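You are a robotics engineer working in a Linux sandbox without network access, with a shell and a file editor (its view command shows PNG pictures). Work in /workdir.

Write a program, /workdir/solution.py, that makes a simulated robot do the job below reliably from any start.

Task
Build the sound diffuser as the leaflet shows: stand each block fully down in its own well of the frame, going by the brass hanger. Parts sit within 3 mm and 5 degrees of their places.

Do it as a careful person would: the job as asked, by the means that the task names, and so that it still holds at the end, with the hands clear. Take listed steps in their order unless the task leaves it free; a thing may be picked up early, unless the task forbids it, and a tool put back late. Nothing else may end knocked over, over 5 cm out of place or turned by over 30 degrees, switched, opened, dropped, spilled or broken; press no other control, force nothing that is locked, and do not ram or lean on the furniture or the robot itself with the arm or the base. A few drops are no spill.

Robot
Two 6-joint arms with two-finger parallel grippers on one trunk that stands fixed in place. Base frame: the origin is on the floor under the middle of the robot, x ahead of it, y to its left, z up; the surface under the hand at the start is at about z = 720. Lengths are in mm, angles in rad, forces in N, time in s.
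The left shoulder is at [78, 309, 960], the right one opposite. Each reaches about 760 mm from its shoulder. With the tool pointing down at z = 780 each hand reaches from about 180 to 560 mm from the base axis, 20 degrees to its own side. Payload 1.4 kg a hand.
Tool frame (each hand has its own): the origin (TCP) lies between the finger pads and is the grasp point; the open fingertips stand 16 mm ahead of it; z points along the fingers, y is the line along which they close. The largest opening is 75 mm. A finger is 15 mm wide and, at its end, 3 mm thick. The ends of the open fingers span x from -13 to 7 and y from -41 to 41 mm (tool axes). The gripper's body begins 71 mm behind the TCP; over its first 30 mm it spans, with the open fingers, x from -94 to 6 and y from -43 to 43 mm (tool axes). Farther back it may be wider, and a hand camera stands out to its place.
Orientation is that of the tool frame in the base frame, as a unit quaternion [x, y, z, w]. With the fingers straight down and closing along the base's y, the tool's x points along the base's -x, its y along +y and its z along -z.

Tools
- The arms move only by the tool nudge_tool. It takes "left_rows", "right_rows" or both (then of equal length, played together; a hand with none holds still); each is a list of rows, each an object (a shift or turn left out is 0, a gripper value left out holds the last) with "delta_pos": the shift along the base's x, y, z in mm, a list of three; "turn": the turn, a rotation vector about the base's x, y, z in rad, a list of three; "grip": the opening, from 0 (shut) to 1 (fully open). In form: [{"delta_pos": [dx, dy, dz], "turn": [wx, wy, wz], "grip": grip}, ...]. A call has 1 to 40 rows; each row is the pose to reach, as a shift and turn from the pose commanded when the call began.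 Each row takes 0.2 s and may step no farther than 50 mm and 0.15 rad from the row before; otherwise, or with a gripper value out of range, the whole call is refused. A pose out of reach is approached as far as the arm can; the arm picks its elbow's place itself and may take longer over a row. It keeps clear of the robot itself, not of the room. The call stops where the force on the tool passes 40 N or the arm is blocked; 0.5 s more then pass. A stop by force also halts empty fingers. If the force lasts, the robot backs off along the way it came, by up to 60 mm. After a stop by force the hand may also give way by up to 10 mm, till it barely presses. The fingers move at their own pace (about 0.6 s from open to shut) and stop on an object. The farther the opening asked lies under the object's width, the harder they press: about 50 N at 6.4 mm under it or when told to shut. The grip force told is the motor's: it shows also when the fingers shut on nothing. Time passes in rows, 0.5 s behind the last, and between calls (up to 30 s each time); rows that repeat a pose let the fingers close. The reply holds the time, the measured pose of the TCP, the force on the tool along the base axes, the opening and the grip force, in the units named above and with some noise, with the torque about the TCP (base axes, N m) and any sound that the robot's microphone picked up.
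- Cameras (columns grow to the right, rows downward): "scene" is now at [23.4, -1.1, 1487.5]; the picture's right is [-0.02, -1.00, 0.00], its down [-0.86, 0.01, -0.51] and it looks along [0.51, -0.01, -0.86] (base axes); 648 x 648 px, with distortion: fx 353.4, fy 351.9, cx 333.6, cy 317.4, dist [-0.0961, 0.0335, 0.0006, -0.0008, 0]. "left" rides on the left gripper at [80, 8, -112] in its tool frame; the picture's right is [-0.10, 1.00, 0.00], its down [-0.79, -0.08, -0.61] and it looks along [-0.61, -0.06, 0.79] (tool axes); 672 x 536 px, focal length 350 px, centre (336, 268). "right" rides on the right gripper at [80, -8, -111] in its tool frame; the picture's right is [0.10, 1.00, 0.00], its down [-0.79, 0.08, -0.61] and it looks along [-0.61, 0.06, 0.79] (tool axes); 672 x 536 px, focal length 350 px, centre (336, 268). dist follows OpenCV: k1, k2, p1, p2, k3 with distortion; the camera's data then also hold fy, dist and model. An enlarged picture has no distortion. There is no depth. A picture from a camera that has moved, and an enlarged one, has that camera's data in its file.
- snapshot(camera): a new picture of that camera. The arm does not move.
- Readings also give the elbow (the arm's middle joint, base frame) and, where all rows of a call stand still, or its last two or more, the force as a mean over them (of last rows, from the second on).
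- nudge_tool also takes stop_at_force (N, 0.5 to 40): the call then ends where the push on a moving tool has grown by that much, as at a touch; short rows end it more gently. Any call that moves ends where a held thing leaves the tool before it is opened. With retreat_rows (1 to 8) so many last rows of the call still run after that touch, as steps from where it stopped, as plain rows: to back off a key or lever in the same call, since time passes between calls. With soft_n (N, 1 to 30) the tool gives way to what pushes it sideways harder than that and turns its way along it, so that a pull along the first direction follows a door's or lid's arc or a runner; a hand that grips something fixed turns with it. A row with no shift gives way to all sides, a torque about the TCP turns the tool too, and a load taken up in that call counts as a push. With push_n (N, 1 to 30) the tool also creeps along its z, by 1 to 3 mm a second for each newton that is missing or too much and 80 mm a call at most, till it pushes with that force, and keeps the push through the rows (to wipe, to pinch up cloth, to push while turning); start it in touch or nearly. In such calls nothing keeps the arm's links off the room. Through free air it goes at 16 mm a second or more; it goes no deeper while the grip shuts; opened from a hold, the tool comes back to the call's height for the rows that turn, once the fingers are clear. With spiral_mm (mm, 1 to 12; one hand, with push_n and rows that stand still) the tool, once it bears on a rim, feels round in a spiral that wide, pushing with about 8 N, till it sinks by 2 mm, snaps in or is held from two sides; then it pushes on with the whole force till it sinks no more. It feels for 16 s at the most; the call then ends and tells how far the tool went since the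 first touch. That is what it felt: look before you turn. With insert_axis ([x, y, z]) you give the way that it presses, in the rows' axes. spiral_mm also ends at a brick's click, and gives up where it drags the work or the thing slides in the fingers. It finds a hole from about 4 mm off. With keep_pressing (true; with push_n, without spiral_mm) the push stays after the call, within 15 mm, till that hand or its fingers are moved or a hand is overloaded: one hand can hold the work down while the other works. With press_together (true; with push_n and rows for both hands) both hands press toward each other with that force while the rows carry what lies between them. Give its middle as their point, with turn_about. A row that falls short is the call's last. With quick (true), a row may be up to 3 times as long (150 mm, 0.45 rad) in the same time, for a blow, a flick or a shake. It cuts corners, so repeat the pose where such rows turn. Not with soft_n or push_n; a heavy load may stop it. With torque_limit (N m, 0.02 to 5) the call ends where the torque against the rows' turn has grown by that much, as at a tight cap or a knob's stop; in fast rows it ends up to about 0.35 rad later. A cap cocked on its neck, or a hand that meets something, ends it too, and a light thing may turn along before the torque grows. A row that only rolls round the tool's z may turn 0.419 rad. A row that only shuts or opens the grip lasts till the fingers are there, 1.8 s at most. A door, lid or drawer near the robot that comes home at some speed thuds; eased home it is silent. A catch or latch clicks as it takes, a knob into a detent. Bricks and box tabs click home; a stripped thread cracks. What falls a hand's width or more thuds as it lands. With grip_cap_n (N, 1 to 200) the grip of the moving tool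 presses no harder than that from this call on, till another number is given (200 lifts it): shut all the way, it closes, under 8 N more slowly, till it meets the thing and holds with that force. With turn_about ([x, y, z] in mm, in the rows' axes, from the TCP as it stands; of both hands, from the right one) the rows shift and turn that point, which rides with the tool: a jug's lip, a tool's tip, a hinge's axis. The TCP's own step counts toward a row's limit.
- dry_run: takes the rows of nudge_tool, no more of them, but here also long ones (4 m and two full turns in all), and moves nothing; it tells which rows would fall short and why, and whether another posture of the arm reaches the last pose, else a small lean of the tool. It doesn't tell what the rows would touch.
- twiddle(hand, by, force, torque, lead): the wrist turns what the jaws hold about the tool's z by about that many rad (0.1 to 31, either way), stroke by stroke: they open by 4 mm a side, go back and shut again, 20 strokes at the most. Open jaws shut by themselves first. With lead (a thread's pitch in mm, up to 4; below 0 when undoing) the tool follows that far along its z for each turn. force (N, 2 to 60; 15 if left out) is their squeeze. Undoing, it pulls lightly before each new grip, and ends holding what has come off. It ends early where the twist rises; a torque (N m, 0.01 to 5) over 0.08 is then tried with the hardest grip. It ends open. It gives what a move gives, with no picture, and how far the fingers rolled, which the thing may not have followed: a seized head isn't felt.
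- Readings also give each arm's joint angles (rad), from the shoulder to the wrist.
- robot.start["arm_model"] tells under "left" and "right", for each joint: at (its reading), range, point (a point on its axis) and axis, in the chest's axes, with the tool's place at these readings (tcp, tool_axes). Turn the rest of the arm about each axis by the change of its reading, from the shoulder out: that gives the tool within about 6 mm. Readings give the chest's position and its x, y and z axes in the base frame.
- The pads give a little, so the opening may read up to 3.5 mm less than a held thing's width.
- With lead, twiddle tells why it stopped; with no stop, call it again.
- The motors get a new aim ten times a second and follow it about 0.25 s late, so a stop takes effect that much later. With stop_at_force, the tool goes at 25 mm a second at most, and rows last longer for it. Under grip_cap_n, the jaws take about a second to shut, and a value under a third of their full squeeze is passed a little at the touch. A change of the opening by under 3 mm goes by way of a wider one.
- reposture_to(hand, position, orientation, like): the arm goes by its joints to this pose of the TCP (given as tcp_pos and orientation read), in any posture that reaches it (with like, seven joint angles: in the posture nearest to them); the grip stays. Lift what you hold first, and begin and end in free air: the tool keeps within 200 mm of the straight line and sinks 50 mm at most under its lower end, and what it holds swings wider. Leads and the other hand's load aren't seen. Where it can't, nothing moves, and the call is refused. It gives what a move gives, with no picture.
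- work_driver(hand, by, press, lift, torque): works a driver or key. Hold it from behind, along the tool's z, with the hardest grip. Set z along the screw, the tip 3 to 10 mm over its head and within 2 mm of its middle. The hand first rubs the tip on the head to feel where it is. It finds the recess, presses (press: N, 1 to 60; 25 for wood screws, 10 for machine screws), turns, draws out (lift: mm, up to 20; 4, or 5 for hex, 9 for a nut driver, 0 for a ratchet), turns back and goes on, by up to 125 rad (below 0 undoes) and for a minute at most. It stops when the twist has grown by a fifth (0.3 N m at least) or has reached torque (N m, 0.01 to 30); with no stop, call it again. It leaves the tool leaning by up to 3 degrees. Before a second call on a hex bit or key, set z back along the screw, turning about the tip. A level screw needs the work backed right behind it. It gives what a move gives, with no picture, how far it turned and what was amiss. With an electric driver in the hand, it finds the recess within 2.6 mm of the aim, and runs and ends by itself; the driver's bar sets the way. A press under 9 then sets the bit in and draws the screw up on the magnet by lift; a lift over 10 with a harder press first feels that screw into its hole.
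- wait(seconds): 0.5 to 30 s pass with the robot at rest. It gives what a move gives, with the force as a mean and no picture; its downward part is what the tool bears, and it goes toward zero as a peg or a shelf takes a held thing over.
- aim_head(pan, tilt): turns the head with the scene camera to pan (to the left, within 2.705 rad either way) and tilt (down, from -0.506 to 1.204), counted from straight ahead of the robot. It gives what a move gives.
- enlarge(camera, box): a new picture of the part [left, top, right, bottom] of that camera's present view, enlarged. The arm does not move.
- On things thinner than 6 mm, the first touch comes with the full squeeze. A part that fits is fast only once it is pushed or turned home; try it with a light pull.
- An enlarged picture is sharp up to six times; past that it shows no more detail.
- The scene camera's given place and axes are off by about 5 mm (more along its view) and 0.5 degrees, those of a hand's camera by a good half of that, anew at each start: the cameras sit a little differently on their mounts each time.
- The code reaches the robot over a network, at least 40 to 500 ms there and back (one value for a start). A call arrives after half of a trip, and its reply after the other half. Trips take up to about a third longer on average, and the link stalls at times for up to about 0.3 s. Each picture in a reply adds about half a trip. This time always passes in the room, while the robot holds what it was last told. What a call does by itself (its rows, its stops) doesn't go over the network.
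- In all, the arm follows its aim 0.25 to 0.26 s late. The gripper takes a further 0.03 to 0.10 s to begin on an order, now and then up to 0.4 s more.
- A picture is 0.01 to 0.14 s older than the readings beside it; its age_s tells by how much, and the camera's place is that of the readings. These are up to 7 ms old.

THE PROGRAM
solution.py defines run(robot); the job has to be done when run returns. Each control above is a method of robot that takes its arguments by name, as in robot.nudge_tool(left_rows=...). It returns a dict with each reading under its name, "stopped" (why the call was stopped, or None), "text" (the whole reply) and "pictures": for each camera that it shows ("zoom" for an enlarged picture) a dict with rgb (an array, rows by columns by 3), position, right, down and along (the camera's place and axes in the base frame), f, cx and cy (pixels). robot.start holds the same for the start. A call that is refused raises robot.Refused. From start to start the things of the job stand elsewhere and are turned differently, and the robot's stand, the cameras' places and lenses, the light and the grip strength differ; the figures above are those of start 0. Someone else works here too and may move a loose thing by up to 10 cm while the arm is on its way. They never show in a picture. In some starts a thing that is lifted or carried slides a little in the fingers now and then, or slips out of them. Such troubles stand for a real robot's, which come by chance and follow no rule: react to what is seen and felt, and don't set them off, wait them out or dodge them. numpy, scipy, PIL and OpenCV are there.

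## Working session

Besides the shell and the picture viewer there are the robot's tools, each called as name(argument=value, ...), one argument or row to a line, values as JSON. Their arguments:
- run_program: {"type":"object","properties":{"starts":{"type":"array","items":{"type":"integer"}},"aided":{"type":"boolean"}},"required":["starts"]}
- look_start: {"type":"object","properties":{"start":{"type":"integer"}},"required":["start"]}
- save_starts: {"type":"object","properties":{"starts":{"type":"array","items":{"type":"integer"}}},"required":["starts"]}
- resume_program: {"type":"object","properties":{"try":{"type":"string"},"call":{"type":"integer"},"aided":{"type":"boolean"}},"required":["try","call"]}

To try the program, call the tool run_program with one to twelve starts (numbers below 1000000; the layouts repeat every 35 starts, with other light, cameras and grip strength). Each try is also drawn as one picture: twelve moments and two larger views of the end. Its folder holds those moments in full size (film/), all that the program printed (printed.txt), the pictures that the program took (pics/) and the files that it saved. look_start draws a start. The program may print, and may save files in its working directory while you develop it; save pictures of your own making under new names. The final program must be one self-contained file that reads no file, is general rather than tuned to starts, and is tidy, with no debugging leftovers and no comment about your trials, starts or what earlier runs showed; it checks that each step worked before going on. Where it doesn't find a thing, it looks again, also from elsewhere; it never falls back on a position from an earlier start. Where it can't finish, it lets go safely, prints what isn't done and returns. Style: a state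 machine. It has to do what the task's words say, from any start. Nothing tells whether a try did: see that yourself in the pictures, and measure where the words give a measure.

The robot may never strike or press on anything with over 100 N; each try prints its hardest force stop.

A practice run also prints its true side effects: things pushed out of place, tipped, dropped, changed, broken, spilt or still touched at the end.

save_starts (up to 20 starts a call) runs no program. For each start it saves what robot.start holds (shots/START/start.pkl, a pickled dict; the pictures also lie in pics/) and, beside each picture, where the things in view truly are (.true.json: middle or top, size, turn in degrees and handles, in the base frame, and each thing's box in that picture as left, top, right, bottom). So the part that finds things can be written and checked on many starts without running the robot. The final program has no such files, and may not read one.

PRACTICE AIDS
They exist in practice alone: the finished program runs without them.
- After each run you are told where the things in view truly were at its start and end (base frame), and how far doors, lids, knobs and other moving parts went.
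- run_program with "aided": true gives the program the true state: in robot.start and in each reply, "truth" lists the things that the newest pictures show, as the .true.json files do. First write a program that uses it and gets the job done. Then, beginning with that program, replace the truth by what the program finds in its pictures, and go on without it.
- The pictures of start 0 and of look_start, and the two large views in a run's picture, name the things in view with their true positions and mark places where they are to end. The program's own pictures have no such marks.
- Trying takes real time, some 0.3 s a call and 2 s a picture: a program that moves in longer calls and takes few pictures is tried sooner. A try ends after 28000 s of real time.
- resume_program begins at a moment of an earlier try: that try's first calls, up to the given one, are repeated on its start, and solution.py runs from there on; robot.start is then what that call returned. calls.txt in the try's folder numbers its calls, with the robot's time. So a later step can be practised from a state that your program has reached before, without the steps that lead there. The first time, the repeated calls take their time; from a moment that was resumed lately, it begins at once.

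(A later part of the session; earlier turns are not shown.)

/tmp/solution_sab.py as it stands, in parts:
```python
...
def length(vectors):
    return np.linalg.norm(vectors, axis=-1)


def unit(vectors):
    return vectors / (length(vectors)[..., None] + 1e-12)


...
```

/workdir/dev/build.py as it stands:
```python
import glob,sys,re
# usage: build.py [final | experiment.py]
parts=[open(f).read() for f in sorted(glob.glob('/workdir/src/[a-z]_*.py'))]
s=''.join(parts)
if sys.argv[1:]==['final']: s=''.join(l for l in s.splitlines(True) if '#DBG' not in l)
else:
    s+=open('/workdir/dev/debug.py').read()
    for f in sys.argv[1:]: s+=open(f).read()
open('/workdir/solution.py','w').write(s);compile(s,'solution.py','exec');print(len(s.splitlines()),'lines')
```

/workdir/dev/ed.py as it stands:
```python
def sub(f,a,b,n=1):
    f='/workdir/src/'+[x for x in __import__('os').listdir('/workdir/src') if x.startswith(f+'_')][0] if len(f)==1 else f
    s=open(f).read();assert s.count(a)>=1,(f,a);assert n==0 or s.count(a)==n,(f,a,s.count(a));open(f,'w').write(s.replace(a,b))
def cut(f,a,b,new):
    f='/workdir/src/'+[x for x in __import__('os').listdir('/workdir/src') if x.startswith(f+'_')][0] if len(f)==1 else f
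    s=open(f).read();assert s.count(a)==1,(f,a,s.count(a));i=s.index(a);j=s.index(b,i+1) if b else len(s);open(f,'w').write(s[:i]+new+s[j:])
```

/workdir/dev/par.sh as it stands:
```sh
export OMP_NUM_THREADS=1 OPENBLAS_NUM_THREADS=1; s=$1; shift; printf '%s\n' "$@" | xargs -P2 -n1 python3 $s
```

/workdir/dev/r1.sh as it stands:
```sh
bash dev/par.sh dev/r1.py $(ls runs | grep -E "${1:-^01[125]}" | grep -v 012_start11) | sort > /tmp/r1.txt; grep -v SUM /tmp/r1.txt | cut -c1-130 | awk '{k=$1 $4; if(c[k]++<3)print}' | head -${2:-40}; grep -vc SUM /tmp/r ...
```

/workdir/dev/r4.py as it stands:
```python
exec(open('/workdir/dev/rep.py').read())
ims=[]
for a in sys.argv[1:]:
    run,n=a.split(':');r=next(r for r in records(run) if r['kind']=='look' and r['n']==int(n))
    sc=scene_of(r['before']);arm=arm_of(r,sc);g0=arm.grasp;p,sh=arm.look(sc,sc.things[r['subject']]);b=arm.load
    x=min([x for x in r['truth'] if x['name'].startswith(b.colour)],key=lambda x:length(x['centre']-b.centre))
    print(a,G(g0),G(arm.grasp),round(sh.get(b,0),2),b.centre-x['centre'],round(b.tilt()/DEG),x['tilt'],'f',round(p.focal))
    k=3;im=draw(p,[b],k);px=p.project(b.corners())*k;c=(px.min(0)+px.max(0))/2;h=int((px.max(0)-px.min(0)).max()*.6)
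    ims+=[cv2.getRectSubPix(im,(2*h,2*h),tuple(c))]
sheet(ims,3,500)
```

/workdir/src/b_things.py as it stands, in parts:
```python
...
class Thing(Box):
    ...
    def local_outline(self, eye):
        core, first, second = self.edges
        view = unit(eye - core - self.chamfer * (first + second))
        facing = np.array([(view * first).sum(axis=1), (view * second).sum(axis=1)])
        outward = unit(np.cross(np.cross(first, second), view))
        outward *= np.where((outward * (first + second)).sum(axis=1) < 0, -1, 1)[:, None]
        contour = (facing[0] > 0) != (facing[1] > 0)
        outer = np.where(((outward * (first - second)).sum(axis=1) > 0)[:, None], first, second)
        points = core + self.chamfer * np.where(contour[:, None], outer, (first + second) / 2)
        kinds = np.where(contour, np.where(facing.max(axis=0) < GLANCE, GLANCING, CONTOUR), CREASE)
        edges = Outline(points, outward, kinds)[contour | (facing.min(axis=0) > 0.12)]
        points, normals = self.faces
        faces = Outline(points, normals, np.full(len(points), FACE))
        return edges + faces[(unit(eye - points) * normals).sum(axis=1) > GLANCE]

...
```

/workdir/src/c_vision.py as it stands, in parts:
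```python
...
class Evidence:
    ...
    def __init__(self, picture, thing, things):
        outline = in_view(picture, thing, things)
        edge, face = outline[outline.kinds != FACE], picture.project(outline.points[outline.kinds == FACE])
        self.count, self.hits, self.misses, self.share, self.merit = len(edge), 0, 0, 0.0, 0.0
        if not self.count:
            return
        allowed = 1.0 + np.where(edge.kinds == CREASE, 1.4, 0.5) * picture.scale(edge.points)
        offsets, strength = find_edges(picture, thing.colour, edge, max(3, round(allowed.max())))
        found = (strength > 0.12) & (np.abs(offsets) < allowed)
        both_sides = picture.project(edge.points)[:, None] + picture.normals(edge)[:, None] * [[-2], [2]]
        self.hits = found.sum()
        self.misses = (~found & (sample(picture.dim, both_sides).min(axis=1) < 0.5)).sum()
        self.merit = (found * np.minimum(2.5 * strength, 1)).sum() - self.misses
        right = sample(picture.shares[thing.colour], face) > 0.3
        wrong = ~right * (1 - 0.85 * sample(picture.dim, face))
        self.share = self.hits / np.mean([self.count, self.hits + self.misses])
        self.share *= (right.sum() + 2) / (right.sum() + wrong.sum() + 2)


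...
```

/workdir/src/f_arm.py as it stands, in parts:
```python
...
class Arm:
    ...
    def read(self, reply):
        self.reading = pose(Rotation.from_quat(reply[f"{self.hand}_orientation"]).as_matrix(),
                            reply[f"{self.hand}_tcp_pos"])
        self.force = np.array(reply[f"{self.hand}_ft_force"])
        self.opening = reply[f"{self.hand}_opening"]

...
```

View /tmp/g.png

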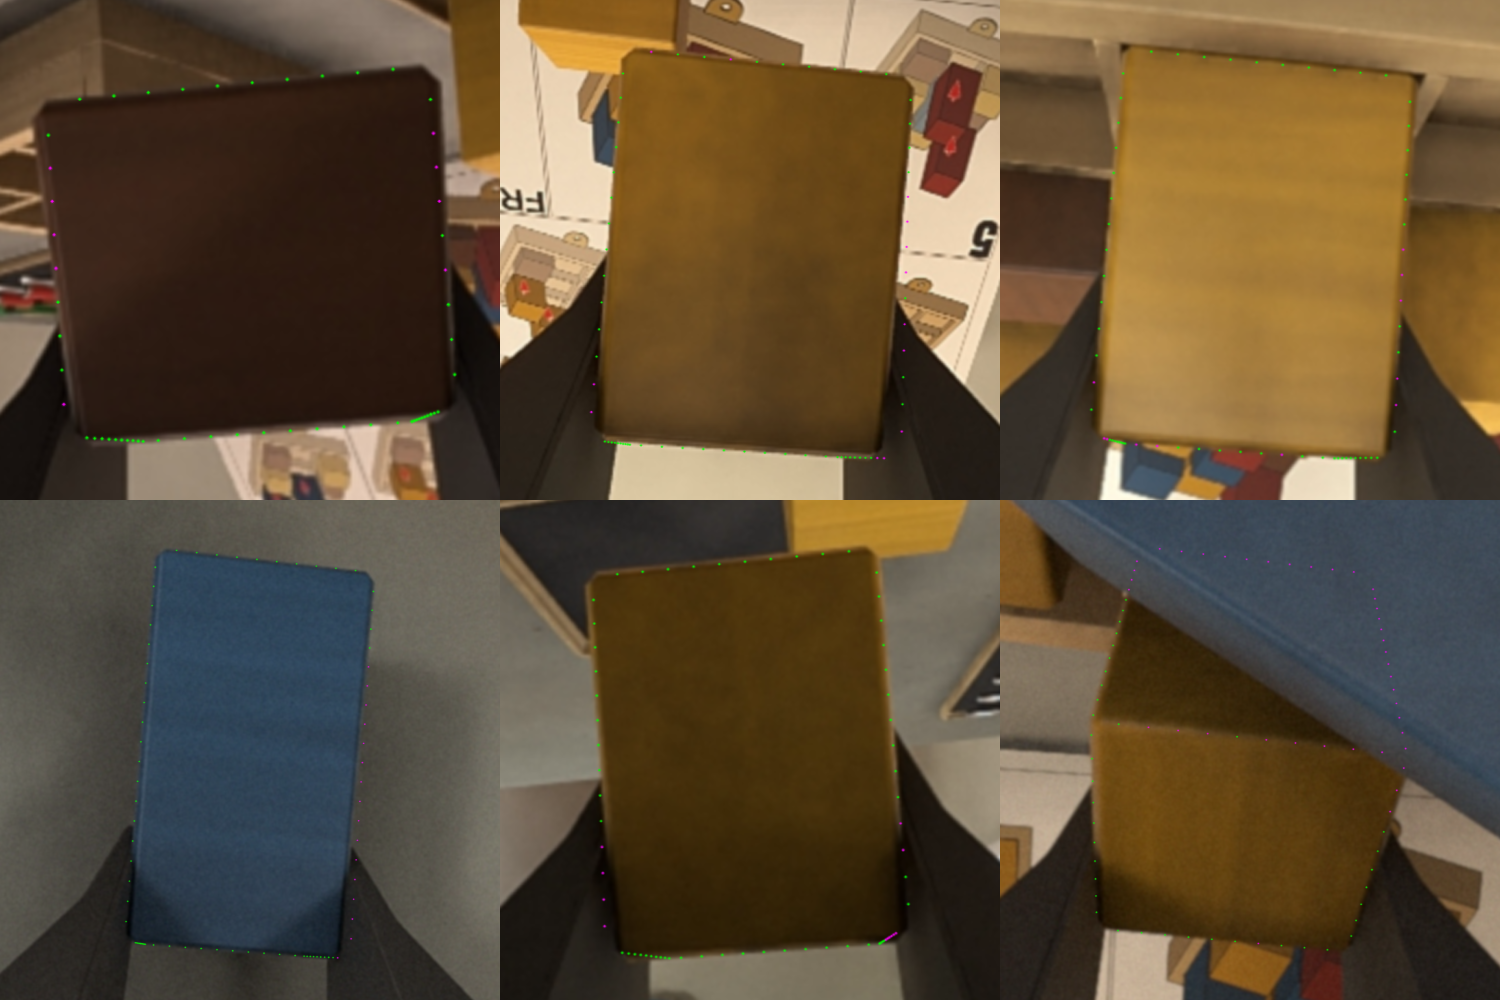

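```bash
cd /workdir && python3 - <<'EOF'
exec(open('dev/ed.py').read())
sub('b','''        outward = unit(np.cross(np.cross(first, second), view))
        outward *= np.where((outward * (first + second)).sum(axis=1) < 0, -1, 1)[:, None]
''','''        outward = np.cross(np.cross(first, second), view)
        thinned = 1.2 * length(outward) > np.arange(len(core)) * 0.618 % 1  # an edge seen end-on keeps few points
        outward = unit(outward) * np.where((outward * (first + second)).sum(axis=1) < 0, -1, 1)[:, None]
''')
sub('b','''[contour | (facing.min(axis=0) > 0.12)]''','''[thinned & (contour | (facing.min(axis=0) > 0.12))]''')
sub('c','''(found * np.minimum(2.5 * strength, 1)).sum() - self.misses''','''(found * np.minimum(2.5 * strength, 1) * (1 - (offsets / allowed) ** 2)).sum() - self.misses''')
EOF
grep -n "merit" src/*.py | cut -c1-150; python3 dev/r4.py 015_start35:51 015_start44:144 015_start52:74 015_start38:123 012_start8:120 012_start12:100;  time bash dev/r1.sh
```

```text
src/c_vision.py:212:        self.count, self.hits, self.misses, self.share, self.merit = len(edge), 0, 0, 0.0, 0.0
src/c_vision.py:221:        self.merit = (found * np.minimum(2.5 * strength, 1) * (1 - (offsets / allowed) ** 2)).sum() - self.misses
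src/f_arm.py:216:            return seen.merit - far, seen.count - seen.hits + far / 2, load.pose
src/f_arm.py:219:        merit, lacking, place = settle(before, *((0.2 * slide, wide[2:]) if self.grasp_known else (slide, wide)))
src/f_arm.py:225:            better = [entry for entry in found if entry[0] > merit + 6 and entry[1] < lacking - 4]
src/f_arm.py:226:            note("slid?", merit, lacking, max(better or found, key=lambda entry: entry[0])[:2]) #DBG
015_start35:51 [-0.1  0.  11.7 70.3] [-3.   0.2 14.2 68.4] 1.0 [-6.56  4.14 -0.72] 20 162 f 350
015_start44:144 [ 2.1  0.1  7.  60.9] [ 3.5  0.   8.  54.4] 0.99 [0.51 5.89 0.15] 5 175 f 350
015_start52:74 [-1.3 -0.2  7.  41.3] [-6.1 -0.  13.5 45. ] 0.9 [-9.51 -4.38  1.48] 4 10 f 364
015_start38:123 [-5.7 -0.  31.  54.9] [-21.9  -0.   29.2  55.3] 1.0 [12.62  1.91  1.22] 89 90 f 477
012_start8:120 [-3.7  0.2  7.1 42.8] [-3.7  0.1  7.  42.8] 0.97 [-15.05   6.94 -28.36] 2 9 f 350
012_start12:100 [ 8.6 -0.  21.6 25.1] [ 8.5  0.3 21.4  5.9] 0.91 [ 7.73  0.58 -0.09] 23 21 f 509
   011_start9 64 CARRY yellow SLID [ 0.4 -0.1 10.  38.3] [ 1.7 -0.  11.6 36.5] 1.00 tilt err -4
   012_start12 100 GRASP yellow SLID [ 8.6 -0.  21.6 25.1] [ 7.1  0.2 21.7 13.5] 0.89 tilt err -5
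   012_start15 19 GRASP brown  [ 1.3 -0.  10.7 15. ] [ 1.1 -0.2 10.3 14.5] 0.48 tilt err 1
   012_start8 120 CARRY yellow  [-6.3 -0.2  8.4 55.5] [-6.4 -0.2  8.3 55.5] 0.98 tilt err 5
   012_start8 122 INSERT yellow  [-6.4 -0.2  8.3 55.5] [-6.5 -0.2  8.2 55.5] 0.99 tilt err 4
   012_start8 126 INSERT yellow  [-6.  -0.2 13.9 46.8] [-6.1 -0.2 13.8 46.8] 0.97 tilt err -4
   015_start38 144 INSERT red SLID [-8.  -0.  30.7 45.2] [-6.7  0.1 30.9 36.1] 0.95 tilt err 9
7
2639 0.57022 0.970315 92
real	5m40.642s
user	10m37.508s
sys	0m7.188s
```

```bash
cd /workdir && python3 dev/r4.py 015_start38:143 015_start38:144 015_start52:74; cat dev/r2.py dev/t8.py dev/both.sh
```

```text
015_start38:143 [-8.3 -0.  30.7 45.3] [-8.3 -0.  30.6 45.3] 0.98 [15.11  3.92  0.02] 0 0 f 414
015_start38:144 [-8.3 -0.  30.7 45.3] [-6.9  0.1 30.9 36.2] 0.95 [20.14  4.09  3.13] 9 0 f 399
015_start52:74 [-1.3 -0.2  7.  41.3] [-6.1 -0.  13.5 45. ] 0.9 [-9.51 -4.38  1.48] 4 10 f 364
# replay surveys that found a block anew or had a doubtful one
exec(open('/workdir/dev/rep.py').read())
run=sys.argv[1].split(':')[0];only=[int(x) for x in sys.argv[1].split(':')[1:]]
R=[r for r in records(run) if r['kind']!='move'];out=[];T=[]
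for i,r in enumerate(R):
    if r['kind']!='survey' or not r['before'] or only and r['n'] not in only: continue
    p=pic_of(r);p.pose=r['cam'];old=scene_of(r['after']);sc=scene_of(r['before'])
    worst=min([Evidence(p,b,old.things).share for b in old.loose],default=1)
    if worst>.88 and len(sc.blocks)==9 and all(min(length(b.centre-c.centre) for c in sc.blocks)<8 for b in old.blocks) and not only: continue
    t0=time.time();sc.find_frame(p);sc.find_blocks(p);T.append(time.time()-t0)
    truth=list(r['truth'] or [])
    for q in R[i+1:i+3]:
        if q['state']!='APPROACH':break
        truth+=q['truth'] or []
    def rate(s):
        o=[]
        for b in s.blocks:
            if b.held: continue
            c=[x for x in truth if x['name']==b.colour+' diffuser block' and length(x['centre']-b.centre)<45];e=Evidence(p,b,s.things).share
            x=min(c,key=lambda x:length(x['centre']-b.centre)) if c else None
            dt=abs(min(x['tilt'],180-x['tilt'])-b.tilt()/DEG) if x else 0
            if dt>7 or e<.8 and not b.well: o.append('%s%d%s%s'%(b.colour[:2],100*e,'w'*bool(b.well),'/T%d'%dt if x else '?'))
        return ' '.join(o+['-'+m for m in s.missing()])
    a,b=rate(old),rate(sc)
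    if a or b: out.append('%d[%s>%s]'%(r['n'],a,b))
    if only: cv2.imwrite('/tmp/s_%s_%d.jpg'%(run[9:],r['n']),draw(p,sc.things)[...,::-1])
print(run,len(T),'%.0fs'%max(T,default=0),' '.join(out))
exec(open('/workdir/dev/util.py').read())
ims=[]
for s in [int(a) for a in sys.argv[1:]] or S:
    d=pickle.load(open(f'runs/005_start{s}/log.pkl','rb'));t0=time.time()
    th=from_truth(d['truth']);p=Picture(joined(d['tiles'],950));t1=time.time()
    sc=Scene();ok=sc.find_frame(p);t2=time.time()
    sc.find_blocks(p);t3=time.time()
    plan=read_plan(p);plan2=read_plan(Picture(d['leaf'],p.table))
    fm=lambda q:q and ''.join(q[w][0] if q[w]!='brown' else 'n' for w in WELLS[::-1])
    print(s,ok,'%.1f %.1f %.1f'%(t1-t0,t2-t1,t3-t2),sc.missing(),fm(plan),int(p.table[1]),'maxerr',max(int(min(length(t.centre-u.centre) for u in th if u.colour==t.colour)) for t in sc.things),'minshare %.2f'%min(Evidence(p,t,sc.things).share for t in sc.things),'maxtilt',max(int(t.tilt()/DEG) for t in sc.blocks))
    ims.append(draw(p,sc.things))
sheet(ims[:6],2,900)
export OMP_NUM_THREADS=1 OPENBLAS_NUM_THREADS=1; (python3 $1 0 1 2 3 4 5 6 7 8 9 > /tmp/a.txt 2>&1 &  python3 $1 10 11 12 13 14 15 16 17 18 19 > /tmp/b.txt 2>&1; wait); tail -n 12 /tmp/a.txt; grep -q Traceback /tmp/a.txt || tail -n 12 /tmp/b.txt
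```

View /tmp/g.png

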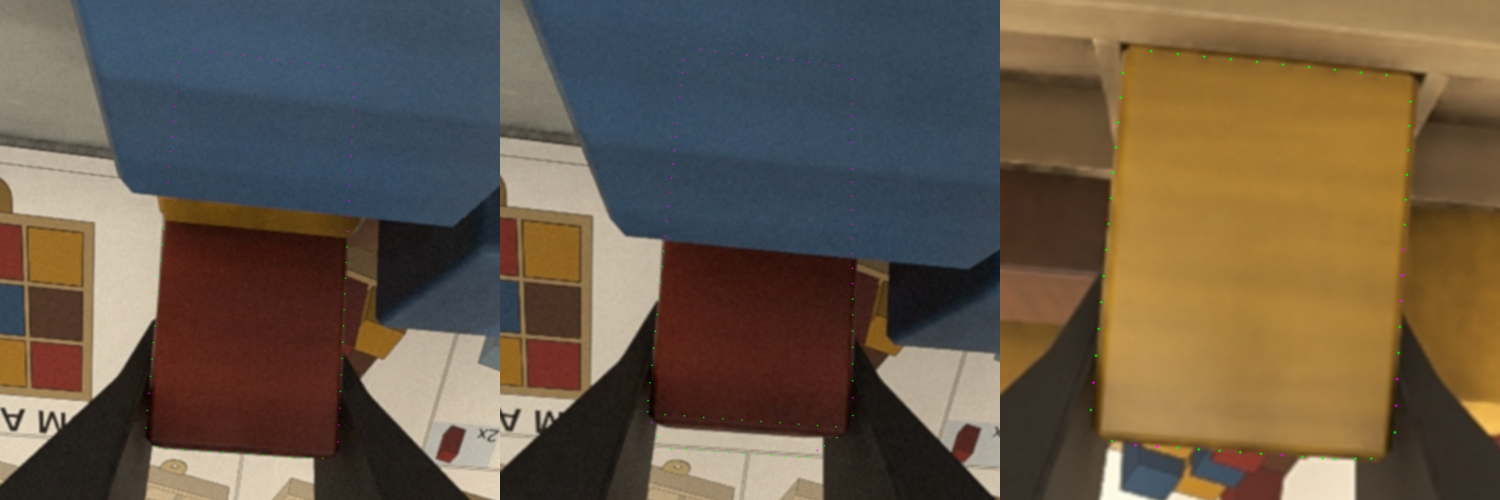

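```bash
cd /workdir && time python3 dev/t8.py; time bash dev/both.sh dev/t11.py
```

```text
0 True 0.5 2.6 3.1 [] rybnbyyrn 124 maxerr 7 minshare 0.98 maxtilt 0
1 True 0.3 2.1 2.3 [] rybnbyyrn 100 maxerr 12 minshare 0.92 maxtilt 0
2 True 0.5 2.3 2.2 [] rybnbyyrn 102 maxerr 10 minshare 0.98 maxtilt 0
3 True 0.5 2.0 2.4 [] rybnbyyrn 116 maxerr 8 minshare 0.98 maxtilt 0
4 True 0.3 1.7 2.2 [] rybnbyyrn 107 maxerr 5 minshare 0.95 maxtilt 0
7 True 0.3 1.8 2.0 [] rybnbyyrn 105 maxerr 6 minshare 0.92 maxtilt 0
9 True 0.3 1.7 1.9 [] rybnbyyrn 101 maxerr 13 minshare 0.92 maxtilt 0
10 True 0.3 2.1 3.1 [] rybnbyyrn 99 maxerr 10 minshare 0.99 maxtilt 0
13 True 0.3 1.8 2.0 [] rybnbyyrn 91 maxerr 7 minshare 0.96 maxtilt 0
14 True 0.5 2.6 3.1 [] rybnbyyrn 155 maxerr 6 minshare 0.97 maxtilt 0
17 True 0.5 2.8 2.9 [] rybnbyyrn 95 maxerr 8 minshare 0.92 maxtilt 0
19 True 0.5 2.0 2.1 [] rybnbyyrn 90 maxerr 14 minshare 0.97 maxtilt 0
0 8s brL(l40 d8 x0 c2.8) brR(l40 d8 x0 c2.8) yeR(l25 d20 x0 c0.3) yeR(l40 d20 x0 c1.3) yeL(l35 d20 x0 c0.9) blR(l25 d8 x0 c2.0) blL>(l15 d20 x0 c3.9) blR(l15 d8 x0 c1.4) reR(l30 d20 x0 c0.6) reL(l50 d20 x0 c3.1)
1 7s brR(l20 d8 x0 c1.6) brR(l25 d8 x0 c1.7) yeR(l30 d20 x0 c0.5) yeR(l20 d20 x0 c0.1) yeR(l40 d20 x0 c1.3) blR(l30 d8 x0 c2.3) blL>(l10 d20 x0 c4.2) blR(l20 d8 x0 c1.6) reR(l35 d20 x0 c0.9) reL(l45 d8 x0 c3.1)
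2 7s brR(l15 d8 x0 c1.4) brR(l5 d8 x0 c1.3) yeR(l25 d20 x0 c0.3) yeR(l20 d20 x0 c0.2) yeR(l30 d20 x0 c0.5) blR(l20 d8 x0 c1.9) blL>(l20 d20 x0 c4.1) blR(l15 d8 x0 c1.4) reR(l30 d20 x0 c0.5) reR(l45 d20 x0 c1.9)
3 14s brR(l45 d8 x0 c3.3) brR(l30 d8 x0 c1.9) yeR(l50 d8 x-9 c5.0) yeL>(l20 d20 x0 c3.4) yeR(l35 d20 x0 c0.8) yeL(l50 d20 x-9 c4.3) blR(l40 d8 x0 c2.5) blL>(l25 d20 x0 c4.5) blR(l25 d8 x0 c1.6) reR(l45 d20 x0 c2.0) reL(l50 d8 x-9 c5.2)
4 10s brL(l40 d8 x0 c2.4) brR(l20 d8 x0 c1.5) yeR(l45 d20 x0 c2.6) yeR(l45 d20 x0 c1.9) yeL(l30 d13 x0 c2.0) blR(l45 d8 x0 c3.1) blL(l50 d8 x0 c4.9) reL(l50 d20 x-9 c4.2) reR(l30 d20 x0 c0.5)
5 9s brR(l30 d8 x0 c1.8) brR(l30 d8 x-9 c2.5) yeR(l35 d20 x0 c0.9) yeR(l40 d13 x0 c2.1) yeL(l30 d20 x0 c0.6) blR(l30 d8 x0 c2.6) blL(l50 d8 x0 c4.2) reR(l40 d20 x0 c1.7) reL(l40 d20 x0 c1.3)
6 6s brR(l25 d8 x0 c1.7) brL(l35 d8 x0 c2.1) yeR(l25 d20 x0 c0.4) yeR(l30 d20 x0 c0.6) yeL(l25 d13 x0 c1.2) blR(l20 d8 x0 c1.7) blL(l40 d8 x0 c2.5) reR(l40 d20 x0 c1.3) reL(l30 d20 x0 c0.8)
7 9s brR(l25 d8 x0 c1.7) brR(l30 d5 x-9 c4.2) yeR(l30 d20 x0 c1.1) yeR(l40 d13 x0 c2.1) yeL(l40 d20 x0 c1.3) blR(l30 d5 x0 c2.3) blL>(l20 d20 x0 c4.3) blR(l25 d8 x0 c1.6) reR(l40 d20 x0 c1.2) reL(l50 d8 x0 c4.5)
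8 8s brR(l30 d8 x0 c1.9) brR(l15 d8 x0 c1.4) yeR(l40 d8 x0 c2.6) yeR(l45 d20 x0 c1.9) yeR(l40 d8 x0 c2.8) blR(l25 d8 x0 c1.6) blL>(l20 d20 x0 c4.0) blR(l10 d8 x0 c1.4) reR(l30 d20 x0 c0.6) reL(l50 d8 x0 c4.1)
9 5s brL(l35 d8 x0 c2.2) brR(l40 d5 x0 c4.2) yeR(l40 d20 x0 c1.4) yeR(l50 d20 x0 c2.9) yeL(l35 d20 x0 c1.1) blR(l35 d8 x0 c2.7) blL(l45 d8 x0 c3.7) reR(l50 d20 x0 c2.9) reL(l40 d20 x0 c1.3)
10 8s brR(l25 d8 x0 c1.6) brR(l10 d8 x0 c1.4) yeR(l30 d8 x0 c2.0) yeR(l25 d20 x0 c0.3) yeR(l40 d13 x0 c2.3) blR(l15 d8 x0 c1.5) blL>(l15 d20 x0 c3.8) blR(l5 d8 x0 c1.3) reR(l25 d20 x0 c0.3) reL(l45 d8 x0 c3.0)
11 6s brR(l25 d8 x0 c1.7) brR(l35 d8 x0 c2.2) yeR(l30 d20 x0 c0.6) yeR(l35 d20 x0 c0.9) yeL(l20 d20 x0 c0.4) blR(l25 d8 x0 c1.7) blL(l40 d8 x0 c2.5) reR(l40 d20 x0 c1.3) reL(l30 d20 x0 c0.6)
12 8s brR(l20 d8 x0 c1.5) brR(l25 d8 x0 c1.6) yeR(l30 d20 x0 c0.6) yeR(l35 d20 x0 c1.0) yeL(l30 d13 x0 c1.5) blR(l30 d8 x0 c2.0) blL>(l20 d20 x0 c4.0) blR(l15 d8 x0 c1.4) reR(l35 d20 x0 c0.9) reL(l45 d20 x0 c2.0)
13 10s brR(l25 d8 x0 c1.7) brR(l0 d8 x0 c2.0) yeR(l35 d20 x0 c0.9) yeR(l20 d20 x0 c0.1) yeR(l40 d20 x0 c1.4) blR(l35 d5 x0 c2.7) blL>(l10 d20 x0 c4.1) blR(l25 d8 x0 c1.6) reR(l40 d20 x0 c1.2) reL>(l35 d20 x0 c3.4) reR(l15 d20 x0 c0.0)
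14 8s brR(l20 d8 x0 c1.4) brR(l5 d8 x0 c1.2) yeR(l30 d20 x0 c0.5) yeR(l50 d20 x0 c3.7) blL>(l25 d20 x0 c5.2) yeL(l35 d13 x0 c2.7) blR(l25 d8 x0 c1.7) blR(l20 d8 x0 c1.5) reR(l35 d20 x0 c0.8) reL(l55 d20 x0 c4.8)
15 4s brR(l20 d8 x0 c1.5) brR(l5 d8 x0 c1.3) yeR(l25 d20 x0 c0.3) yeR(l25 d20 x0 c0.4) yeR(l40 d20 x0 c1.3) blR(l25 d5 x0 c1.9) blR(l50 d8 x0 c4.2) reR(l30 d20 x0 c0.6) reR(l50 d20 x0 c4.4)
16 incomplete
17 4s brR(l45 d8 x0 c3.3) brR(l25 d8 x0 c1.8) yeR(l40 d20 x0 c1.2) yeR(l35 d20 x0 c1.0) yeR(l40 d20 x0 c1.2) blR(l35 d8 x0 c2.6) blL(l45 d8 x0 c3.5) reR(l45 d20 x0 c1.8) reR(l50 d20 x-9 c4.4)
18 19s brL(l45 d8 x0 c3.0) brR(l30 d5 x-9 c4.2) yeR(l50 d20 x-9 c3.8) yeR(l35 d20 x0 c0.9) yeL(l35 d13 x0 c1.6) reR>(l15 d20 x0 c6.6) blR(l50 d8 x0 c4.1) blL>(l20 d20 x0 c5.6) blR(l45 d8 x0 c3.0) reL(l55 d20 x-9 c5.6) reR(l35 d20 x0 c1.0)
19 13s brR(l25 d8 x0 c1.6) brR(l30 d5 x0 c2.1) yeR(l30 d20 x0 c0.6) yeR(l35 d20 x0 c0.9) yeL(l35 d20 x9 c5.5) blR(l30 d8 x0 c2.2) blL>(l35 d20 x0 c4.9) blR(l20 d8 x0 c1.5) reR(l35 d20 x0 c1.1) reL(l50 d20 x0 c3.8)
real	1m7.843s
user	1m8.667s
sys	0m1.108s

real	1m24.854s
user	2m29.710s
sys	0m7.294s
```

```bash
cd /workdir && time bash dev/par.sh dev/r2.py $(ls runs | grep -E '^01[25]') | cut -c1-330
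```

```text
012_start10 8 5s 
012_start11 10 15s 30[ye88/T79>] 36[ye82/T72>ye78/T71] 40[ye76/T72>ye80/T71] 45[ye82/T71>ye74/T71] 49[ye76/T71>ye85/T71] 53[ye76/T71 ye80/T47>ye82/T71 ye82/T47] 57[ye80/T71 ye83/T47>ye79/T70 ye81/T47] 62[ye74/T69 ye86/T47>ye76/T69 ye84/T47] 69[ye71/T63>ye78/T62]
012_start13 4 5s 
012_start14 10 2s 61[>ye100/T57]
012_start15 4 1s 
012_start12 9 25s 86[bl82/T56>bl97/T15] 97[ye88/T15>ye97/T15]
012_start18 2 15s 
012_start17 7 11s 50[br76/T1>] 55[br75/T0 -blue>br79/T0 -blue] 129[bl85/T68>] 134[bl87/T68>bl88/T68] 145[bl81/T69>bl81/T69] 148[bl84/T68>]
012_start19 4 1s 
012_start5 6 1s 
012_start6 16 1s 
015_start16 0 0s 
015_start35 9 5s 
012_start8 10 12s 41[>ye93/T29] 49[>ye70?] 81[ye96/T70>]
015_start37 3 1s 
015_start36 8 6s 
015_start39 6 3s 
015_start38 7 13s 
015_start43 7 1s 
015_start42 7 4s 
015_start44 7 5s 
015_start46 6 5s 
015_start53 0 0s 
015_start52 6 1s 
real	3m51.111s
user	7m9.682s
sys	0m7.379s
```

```bash
cd /workdir && python3 dev/build.py
```

```text
2192 lines
```

run_program(
  starts=[72,51,88,44,73,74,77,48],
  aided=true,
)

```text
start 72: the program ran to its end; ended at 476 s after 305 calls; force stops 0; side effects: none; picture: runs/017_start72/film.png
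truly, at the start (base frame, mm): diffuser frame middle [500.0, -143.0, 738.0], turned -89.0 degrees; red diffuser block middle [583.0, 29.0, 775.0], turned 12.0 degrees; yellow diffuser block middle [348.0, 143.0, 750.0], turned -133.0 degrees; blue diffuser block middle [554.0, 148.0, 760.0], turned 12.0 degrees; brown diffuser block middle [347.0, 47.0, 740.0], turned 172.0 degrees; blue diffuser block middle [522.0, -393.0, 765.0], turned -89.0 degrees; yellow diffuser block middle [445.0, -318.0, 755.0], turned -89.0 degrees; yellow diffuser block middle [486.0, 8.0, 755.0], turned 134.0 degrees; red diffuser block middle [520.0, -317.0, 775.0], turned -89.0 degrees; brown diffuser block middle [354.0, -445.0, 740.0], turned 112.0 degrees; orange t-shirt middle [648.0, 322.0, 755.0], its own corners (two of the hem, then the upper outer ends) [[653.0, 403.0, 722.0], [671.0, 327.0, 721.0], [550.0, 306.0, 721.0], [721.0, 383.0, 723.0]], the middle of its top edge [595.0, 230.0, 722.0], 17% lying open; square block tray middle [483.0, -355.0, 726.0], turned -89.0 degrees
truly, at the end (base frame, mm): diffuser frame middle [500.0, -143.0, 738.0], turned -89.0 degrees; red diffuser block middle [463.0, -143.0, 788.0], turned 1.0 degrees; yellow diffuser block middle [515.0, -193.0, 768.0], turned -179.0 degrees; blue diffuser block middle [514.0, -142.0, 778.0], turned 1.0 degrees; brown diffuser block middle [513.0, -93.0, 758.0], turned 91.0 degrees; blue diffuser block middle [565.0, -192.0, 778.0], turned -89.0 degrees; yellow diffuser block middle [463.0, -93.0, 768.0], turned -89.0 degrees; yellow diffuser block middle [564.0, -141.0, 768.0], turned 91.0 degrees; red diffuser block middle [563.0, -91.0, 788.0], turned -89.0 degrees; brown diffuser block middle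 [464.0, -194.0, 758.0], turned -179.0 degrees; square block tray middle [483.0, -355.0, 726.0], turned -89.0 degrees; orange t-shirt middle [648.0, 322.0, 755.0], its own corners (two of the hem, then the upper outer ends) [[653.0, 403.0, 722.0], [671.0, 327.0, 721.0], [550.0, 306.0, 721.0], [721.0, 383.0, 723.0]], the middle of its top edge [595.0, 230.0, 722.0], 17% lying open

start 51: the program ran to its end; ended at 603 s after 311 calls; force stops 0; side effects: none; picture: runs/017_start51/film.png
truly, at the start (base frame, mm): diffuser frame middle [559.0, -89.0, 738.0], turned -91.0 degrees; red diffuser block middle [653.0, 115.0, 775.0], turned -85.0 degrees; yellow diffuser block middle [405.0, 160.0, 750.0], turned -11.0 degrees; blue diffuser block middle [573.0, 147.0, 765.0], turned -85.0 degrees; brown diffuser block middle [395.0, 51.0, 740.0], turned -177.0 degrees; blue diffuser block middle [548.0, -424.0, 760.0], turned 84.0 degrees; yellow diffuser block middle [384.0, -230.0, 750.0], turned 81.0 degrees; yellow diffuser block middle [579.0, 71.0, 755.0], turned -85.0 degrees; red diffuser block middle [550.0, -315.0, 775.0], turned -53.0 degrees; brown diffuser block middle [376.0, -367.0, 740.0], turned 146.0 degrees; square block tray middle [539.0, -302.0, 726.0], turned -91.0 degrees
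truly, at the end (base frame, mm): diffuser frame middle [559.0, -89.0, 738.0], turned -91.0 degrees; red diffuser block middle [523.0, -89.0, 788.0], turned -91.0 degrees; yellow diffuser block middle [572.0, -140.0, 768.0], turned -91.0 degrees; blue diffuser block middle [573.0, -90.0, 778.0], turned 179.0 degrees; brown diffuser block middle [573.0, -39.0, 758.0], turned 179.0 degrees; blue diffuser block middle [621.0, -141.0, 778.0], turned 89.0 degrees; yellow diffuser block middle [623.0, -91.0, 768.0], turned 90.0 degrees; yellow diffuser block middle [524.0, -39.0, 768.0], turned -91.0 degrees; red diffuser block middle [624.0, -41.0, 788.0], turned -91.0 degrees; brown diffuser block middle [521.0, -139.0, 758.0], turned 179.0 degrees; square block tray middle [539.0, -302.0, 726.0], turned -91.0 degrees

start 88: the program ran to its end; ended at 499 s after 317 calls; force stops 0; side effects: none; picture: runs/017_start88/film.png
truly, at the start (base frame, mm): diffuser frame middle [588.0, -35.0, 738.0], turned -89.0 degrees; red diffuser block middle [643.0, 146.0, 775.0], turned -90.0 degrees; yellow diffuser block middle [374.0, 238.0, 750.0], turned 151.0 degrees; blue diffuser block middle [566.0, 184.0, 765.0], turned -90.0 degrees; brown diffuser block middle [406.0, 151.0, 740.0], turned -159.0 degrees; blue diffuser block middle [568.0, -292.0, 765.0], turned -90.0 degrees; yellow diffuser block middle [402.0, -232.0, 750.0], turned -151.0 degrees; yellow diffuser block middle [566.0, 108.0, 755.0], turned -90.0 degrees; red diffuser block middle [524.0, -225.0, 775.0], turned -168.0 degrees; brown diffuser block middle [492.0, -292.0, 745.0], turned -90.0 degrees; long block tray middle [566.0, 146.0, 726.0], turned -90.0 degrees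; orange t-shirt middle [698.0, 422.0, 755.0], its own corners (two of the hem, then the upper outer ends) [[703.0, 502.0, 722.0], [721.0, 427.0, 721.0], [600.0, 405.0, 721.0], [771.0, 482.0, 723.0]], the middle of its top edge [646.0, 330.0, 722.0], 17% lying open; square block tray middle [530.0, -254.0, 726.0], turned -90.0 degrees
truly, at the end (base frame, mm): diffuser frame middle [588.0, -35.0, 738.0], turned -89.0 degrees; red diffuser block middle [651.0, 16.0, 788.0], turned -89.0 degrees; yellow diffuser block middle [653.0, -34.0, 768.0], turned 91.0 degrees; blue diffuser block middle [602.0, -34.0, 778.0], turned -89.0 degrees; brown diffuser block middle [602.0, 16.0, 758.0], turned -179.0 degrees; blue diffuser block middle [653.0, -84.0, 778.0], turned -89.0 degrees; yellow diffuser block middle [603.0, -85.0, 768.0], turned -180.0 degrees; yellow diffuser block middle [551.0, 16.0, 768.0], turned -89.0 degrees; red diffuser block middle [553.0, -36.0, 788.0], turned -179.0 degrees; brown diffuser block middle [553.0, -86.0, 758.0], turned -180.0 degrees; orange t-shirt middle [698.0, 422.0, 755.0], its own corners (two of the hem, then the upper outer ends) [[703.0, 502.0, 722.0], [721.0, 427.0, 721.0], [600.0, 405.0, 721.0], [771.0, 482.0, 723.0]], the middle of its top edge [646.0, 330.0, 722.0], 17% lying open

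start 44: the program ran to its end; ended at 597 s after 389 calls; force stops 0; side effects: none; picture: runs/017_start44/film.png
truly, at the start (base frame, mm): diffuser frame middle [537.0, -53.0, 738.0], turned -90.0 degrees; red diffuser block middle [579.0, 109.0, 775.0], turned 81.0 degrees; yellow diffuser block middle [385.0, 266.0, 750.0], turned 155.0 degrees; blue diffuser block middle [542.0, 299.0, 760.0], turned 154.0 degrees; brown diffuser block middle [435.0, 146.0, 745.0], turned 175.0 degrees; blue diffuser block middle [518.0, -292.0, 765.0], turned -90.0 degrees; yellow diffuser block middle [327.0, -207.0, 750.0], turned -20.0 degrees; yellow diffuser block middle [516.0, 108.0, 755.0], turned -90.0 degrees; red diffuser block middle [487.0, -220.0, 775.0], turned -178.0 degrees; brown diffuser block middle [448.0, -286.0, 745.0], turned -105.0 degrees; square block tray middle [480.0, -254.0, 726.0], turned -90.0 degrees; long block tray middle [516.0, 146.0, 726.0], turned -90.0 degrees
truly, at the end (base frame, mm): diffuser frame middle [537.0, -53.0, 738.0], turned -90.0 degrees; red diffuser block middle [500.0, -53.0, 788.0], turned 180.0 degrees; yellow diffuser block middle [551.0, -104.0, 768.0], turned 90.0 degrees; blue diffuser block middle [551.0, -53.0, 778.0], turned 180.0 degrees; brown diffuser block middle [551.0, -3.0, 758.0], turned 180.0 degrees; blue diffuser block middle [601.0, -104.0, 778.0], turned 180.0 degrees; yellow diffuser block middle [601.0, -53.0, 768.0], turned -90.0 degrees; yellow diffuser block middle [501.0, -4.0, 768.0], turned -90.0 degrees; red diffuser block middle [601.0, -4.0, 788.0], turned 180.0 degrees; brown diffuser block middle [501.0, -103.0, 758.0], turned 180.0 degrees; orange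 t-shirt middle [648.0, 422.0, 755.0], its own corners (two of the hem, then the upper outer ends) [[653.0, 502.0, 722.0], [671.0, 427.0, 721.0], [550.0, 405.0, 721.0], [721.0, 482.0, 723.0]], the middle of its top edge [596.0, 330.0, 722.0], 17% lying open; square block tray middle [480.0, -254.0, 726.0], turned -90.0 degrees

start 73: the program ran to its end; ended at 661 s after 386 calls; force stops 0; side effects: none; picture: runs/017_start73/film.png
truly, at the start (base frame, mm): diffuser frame middle [594.0, -49.0, 738.0], turned -173.0 degrees; red diffuser block middle [634.0, 126.0, 775.0], turned -64.0 degrees; yellow diffuser block middle [489.0, 184.0, 755.0], turned -90.0 degrees; blue diffuser block middle [566.0, 184.0, 765.0], turned -90.0 degrees; brown diffuser block middle [458.0, 25.0, 740.0], turned 0.0 degrees; blue diffuser block middle [578.0, -430.0, 760.0], turned 143.0 degrees; yellow diffuser block middle [492.0, -216.0, 755.0], turned -90.0 degrees; yellow diffuser block middle [566.0, 108.0, 755.0], turned -90.0 degrees; red diffuser block middle [568.0, -216.0, 775.0], turned -90.0 degrees; brown diffuser block middle [379.0, -286.0, 740.0], turned 174.0 degrees; square block tray middle [530.0, -254.0, 726.0], turned -90.0 degrees
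truly, at the end (base frame, mm): diffuser frame middle [594.0, -49.0, 738.0], turned -173.0 degrees; red diffuser block middle [590.0, -13.0, 788.0], turned -83.0 degrees; yellow diffuser block middle [602.0, -113.0, 768.0], turned -84.0 degrees; blue diffuser block middle [552.0, -119.0, 778.0], turned -174.0 degrees; brown diffuser block middle [540.0, -19.0, 758.0], turned 6.0 degrees; blue diffuser block middle [596.0, -63.0, 778.0], turned -173.0 degrees; yellow diffuser block middle [640.0, -7.0, 768.0], turned -83.0 degrees; yellow diffuser block middle [546.0, -69.0, 768.0], turned -174.0 degrees; red diffuser block middle [652.0, -107.0, 788.0], turned -83.0 degrees; brown diffuser block middle [646.0, -57.0, 758.0], turned -174.0 degrees; orange t-shirt middle [698.0, 422.0, 755.0], its own corners (two of the hem, then the upper outer ends) [[703.0, 502.0, 722.0], [721.0, 427.0, 721.0], [600.0, 405.0, 721.0], [771.0, 482.0, 723.0]], the middle of its top edge [646.0, 330.0, 722.0], 17% lying open

start 74: the program ran to its end; ended at 482 s after 304 calls; force stops 0; side effects: none; picture: runs/017_start74/film.png
truly, at the start (base frame, mm): diffuser frame middle [568.0, -37.0, 738.0], turned -86.0 degrees; red diffuser block middle [642.0, 164.0, 775.0], turned -88.0 degrees; yellow diffuser block middle [398.0, 192.0, 750.0], turned 96.0 degrees; blue diffuser block middle [554.0, 201.0, 765.0], turned -65.0 degrees; brown diffuser block middle [489.0, 121.0, 745.0], turned -88.0 degrees; blue diffuser block middle [605.0, -447.0, 760.0], turned 113.0 degrees; yellow diffuser block middle [492.0, -216.0, 755.0], turned -90.0 degrees; yellow diffuser block middle [554.0, 121.0, 755.0], turned 177.0 degrees; red diffuser block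 middle [568.0, -216.0, 775.0], turned -90.0 degrees; brown diffuser block middle [349.0, -287.0, 740.0], turned -43.0 degrees; orange t-shirt middle [698.0, 422.0, 755.0], its own corners (two of the hem, then the upper outer ends) [[703.0, 502.0, 722.0], [721.0, 427.0, 721.0], [600.0, 405.0, 721.0], [771.0, 482.0, 723.0]], the middle of its top edge [646.0, 330.0, 722.0], 17% lying open; square block tray middle [530.0, -254.0, 726.0], turned -90.0 degrees
truly, at the end (base frame, mm): diffuser frame middle [568.0, -37.0, 738.0], turned -86.0 degrees; red diffuser block middle [629.0, 18.0, 788.0], turned -86.0 degrees; yellow diffuser block middle [586.0, -86.0, 768.0], turned 4.0 degrees; blue diffuser block middle [583.0, -37.0, 778.0], turned -86.0 degrees; brown diffuser block middle [579.0, 14.0, 758.0], turned -87.0 degrees; blue diffuser block middle [636.0, -83.0, 778.0], turned 94.0 degrees; yellow diffuser block middle [633.0, -32.0, 768.0], turned -86.0 degrees; yellow diffuser block middle [528.0, 10.0, 768.0], turned -86.0 degrees; red diffuser block middle [533.0, -40.0, 788.0], turned -176.0 degrees; brown diffuser block middle [536.0, -91.0, 758.0], turned -86.0 degrees; orange t-shirt middle [698.0, 422.0, 755.0], its own corners (two of the hem, then the upper outer ends) [[703.0, 502.0, 722.0], [721.0, 427.0, 721.0], [600.0, 405.0, 721.0], [771.0, 482.0, 723.0]], the middle of its top edge [646.0, 330.0, 722.0], 17% lying open; square block tray middle [530.0, -254.0, 726.0], turned -90.0 degrees

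start 77: the program ran to its end; ended at 581 s after 312 calls; force stops 0; side effects: none; picture: runs/017_start77/film.png
truly, at the start (base frame, mm): diffuser frame middle [531.0, -113.0, 738.0], turned -85.0 degrees; red diffuser block middle [593.0, 96.0, 775.0], turned -90.0 degrees; yellow diffuser block middle [469.0, 228.0, 750.0], turned -171.0 degrees; blue diffuser block middle [516.0, 134.0, 765.0], turned -90.0 degrees; brown diffuser block middle [362.0, 96.0, 740.0], turned 91.0 degrees; blue diffuser block middle [519.0, -347.0, 765.0], turned -92.0 degrees; yellow diffuser block middle [332.0, -242.0, 750.0], turned -88.0 degrees; yellow diffuser block middle [516.0, 58.0, 755.0], turned -90.0 degrees; red diffuser block middle [522.0, -271.0, 775.0], turned -92.0 degrees; brown diffuser block middle [452.0, -311.0, 745.0], turned 161.0 degrees; orange t-shirt middle [648.0, 372.0, 755.0], its own corners (two of the hem, then the upper outer ends) [[653.0, 452.0, 722.0], [671.0, 377.0, 721.0], [550.0, 355.0, 721.0], [721.0, 432.0, 723.0]], the middle of its top edge [596.0, 280.0, 722.0], 17% lying open; square block tray middle [482.0, -308.0, 726.0], turned -92.0 degrees; long block tray middle [516.0, 96.0, 726.0], turned -90.0 degrees
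truly, at the end (base frame, mm): diffuser frame middle [531.0, -113.0, 738.0], turned -85.0 degrees; red diffuser block middle [495.0, -116.0, 788.0], turned -175.0 degrees; yellow diffuser block middle [492.0, -66.0, 768.0], turned -175.0 degrees; blue diffuser block middle [545.0, -112.0, 778.0], turned -175.0 degrees; brown diffuser block middle [541.0, -62.0, 758.0], turned 5.0 degrees; blue diffuser block middle [599.0, -158.0, 778.0], turned 5.0 degrees; yellow diffuser block middle [596.0, -108.0, 768.0], turned -175.0 degrees; yellow diffuser block middle [550.0, -163.0, 768.0], turned -85.0 degrees; red diffuser block middle [591.0, -58.0, 788.0], turned -85.0 degrees; brown diffuser block middle [500.0, -166.0, 758.0], turned -175.0 degrees; square block tray middle [482.0, -308.0, 726.0], turned -92.0 degrees; orange t-shirt middle [648.0, 372.0, 755.0], its own corners (two of the hem, then the upper outer ends) [[653.0, 452.0, 722.0], [671.0, 377.0, 721.0], [550.0, 355.0, 721.0], [721.0, 432.0, 723.0]], the middle of its top edge [596.0, 280.0, 722.0], 17% lying open

start 48: the program ran to its end; ended at 534 s after 343 calls; force stops 0; side effects: none; picture: runs/017_start48/film.png
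truly, at the start (base frame, mm): diffuser frame middle [543.0, -121.0, 738.0], turned -86.0 degrees; red diffuser block middle [605.0, 113.0, 775.0], turned -4.0 degrees; yellow diffuser block middle [339.0, 135.0, 750.0], turned -91.0 degrees; blue diffuser block middle [501.0, 247.0, 760.0], turned 79.0 degrees; brown diffuser block middle [343.0, 64.0, 740.0], turned 141.0 degrees; blue diffuser block middle [509.0, -335.0, 765.0], turned -163.0 degrees; yellow diffuser block middle [347.0, -270.0, 750.0], turned -112.0 degrees; yellow diffuser block middle [514.0, 81.0, 755.0], turned -105.0 degrees; red diffuser block middle [518.0, -266.0, 775.0], turned -90.0 degrees; brown diffuser block middle [339.0, -393.0, 740.0], turned 38.0 degrees; square block tray middle [480.0, -304.0, 726.0], turned -90.0 degrees; long block tray middle [516.0, 96.0, 726.0], turned -90.0 degrees
truly, at the end (base frame, mm): diffuser frame middle [543.0, -121.0, 738.0], turned -86.0 degrees; red diffuser block middle [507.0, -123.0, 788.0], turned -86.0 degrees; yellow diffuser block middle [607.0, -117.0, 768.0], turned -176.0 degrees; blue diffuser block middle [557.0, -120.0, 778.0], turned 4.0 degrees; brown diffuser block middle [510.0, -173.0, 758.0], turned -86.0 degrees; blue diffuser block middle [610.0, -166.0, 778.0], turned -176.0 degrees; yellow diffuser block middle [560.0, -169.0, 768.0], turned -176.0 degrees; yellow diffuser block middle [503.0, -74.0, 768.0], turned -176.0 degrees; red diffuser block middle [603.0, -66.0, 788.0], turned -86.0 degrees; brown diffuser block middle [553.0, -70.0, 758.0], turned 4.0 degrees; square block tray middle [480.0, -304.0, 726.0], turned -90.0 degrees; orange t-shirt middle [648.0, 372.0, 755.0], its own corners (two of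 the hem, then the upper outer ends) [[653.0, 452.0, 722.0], [671.0, 377.0, 721.0], [550.0, 355.0, 721.0], [721.0, 432.0, 723.0]], the middle of its top edge [596.0, 280.0, 722.0], 17% lying open
```

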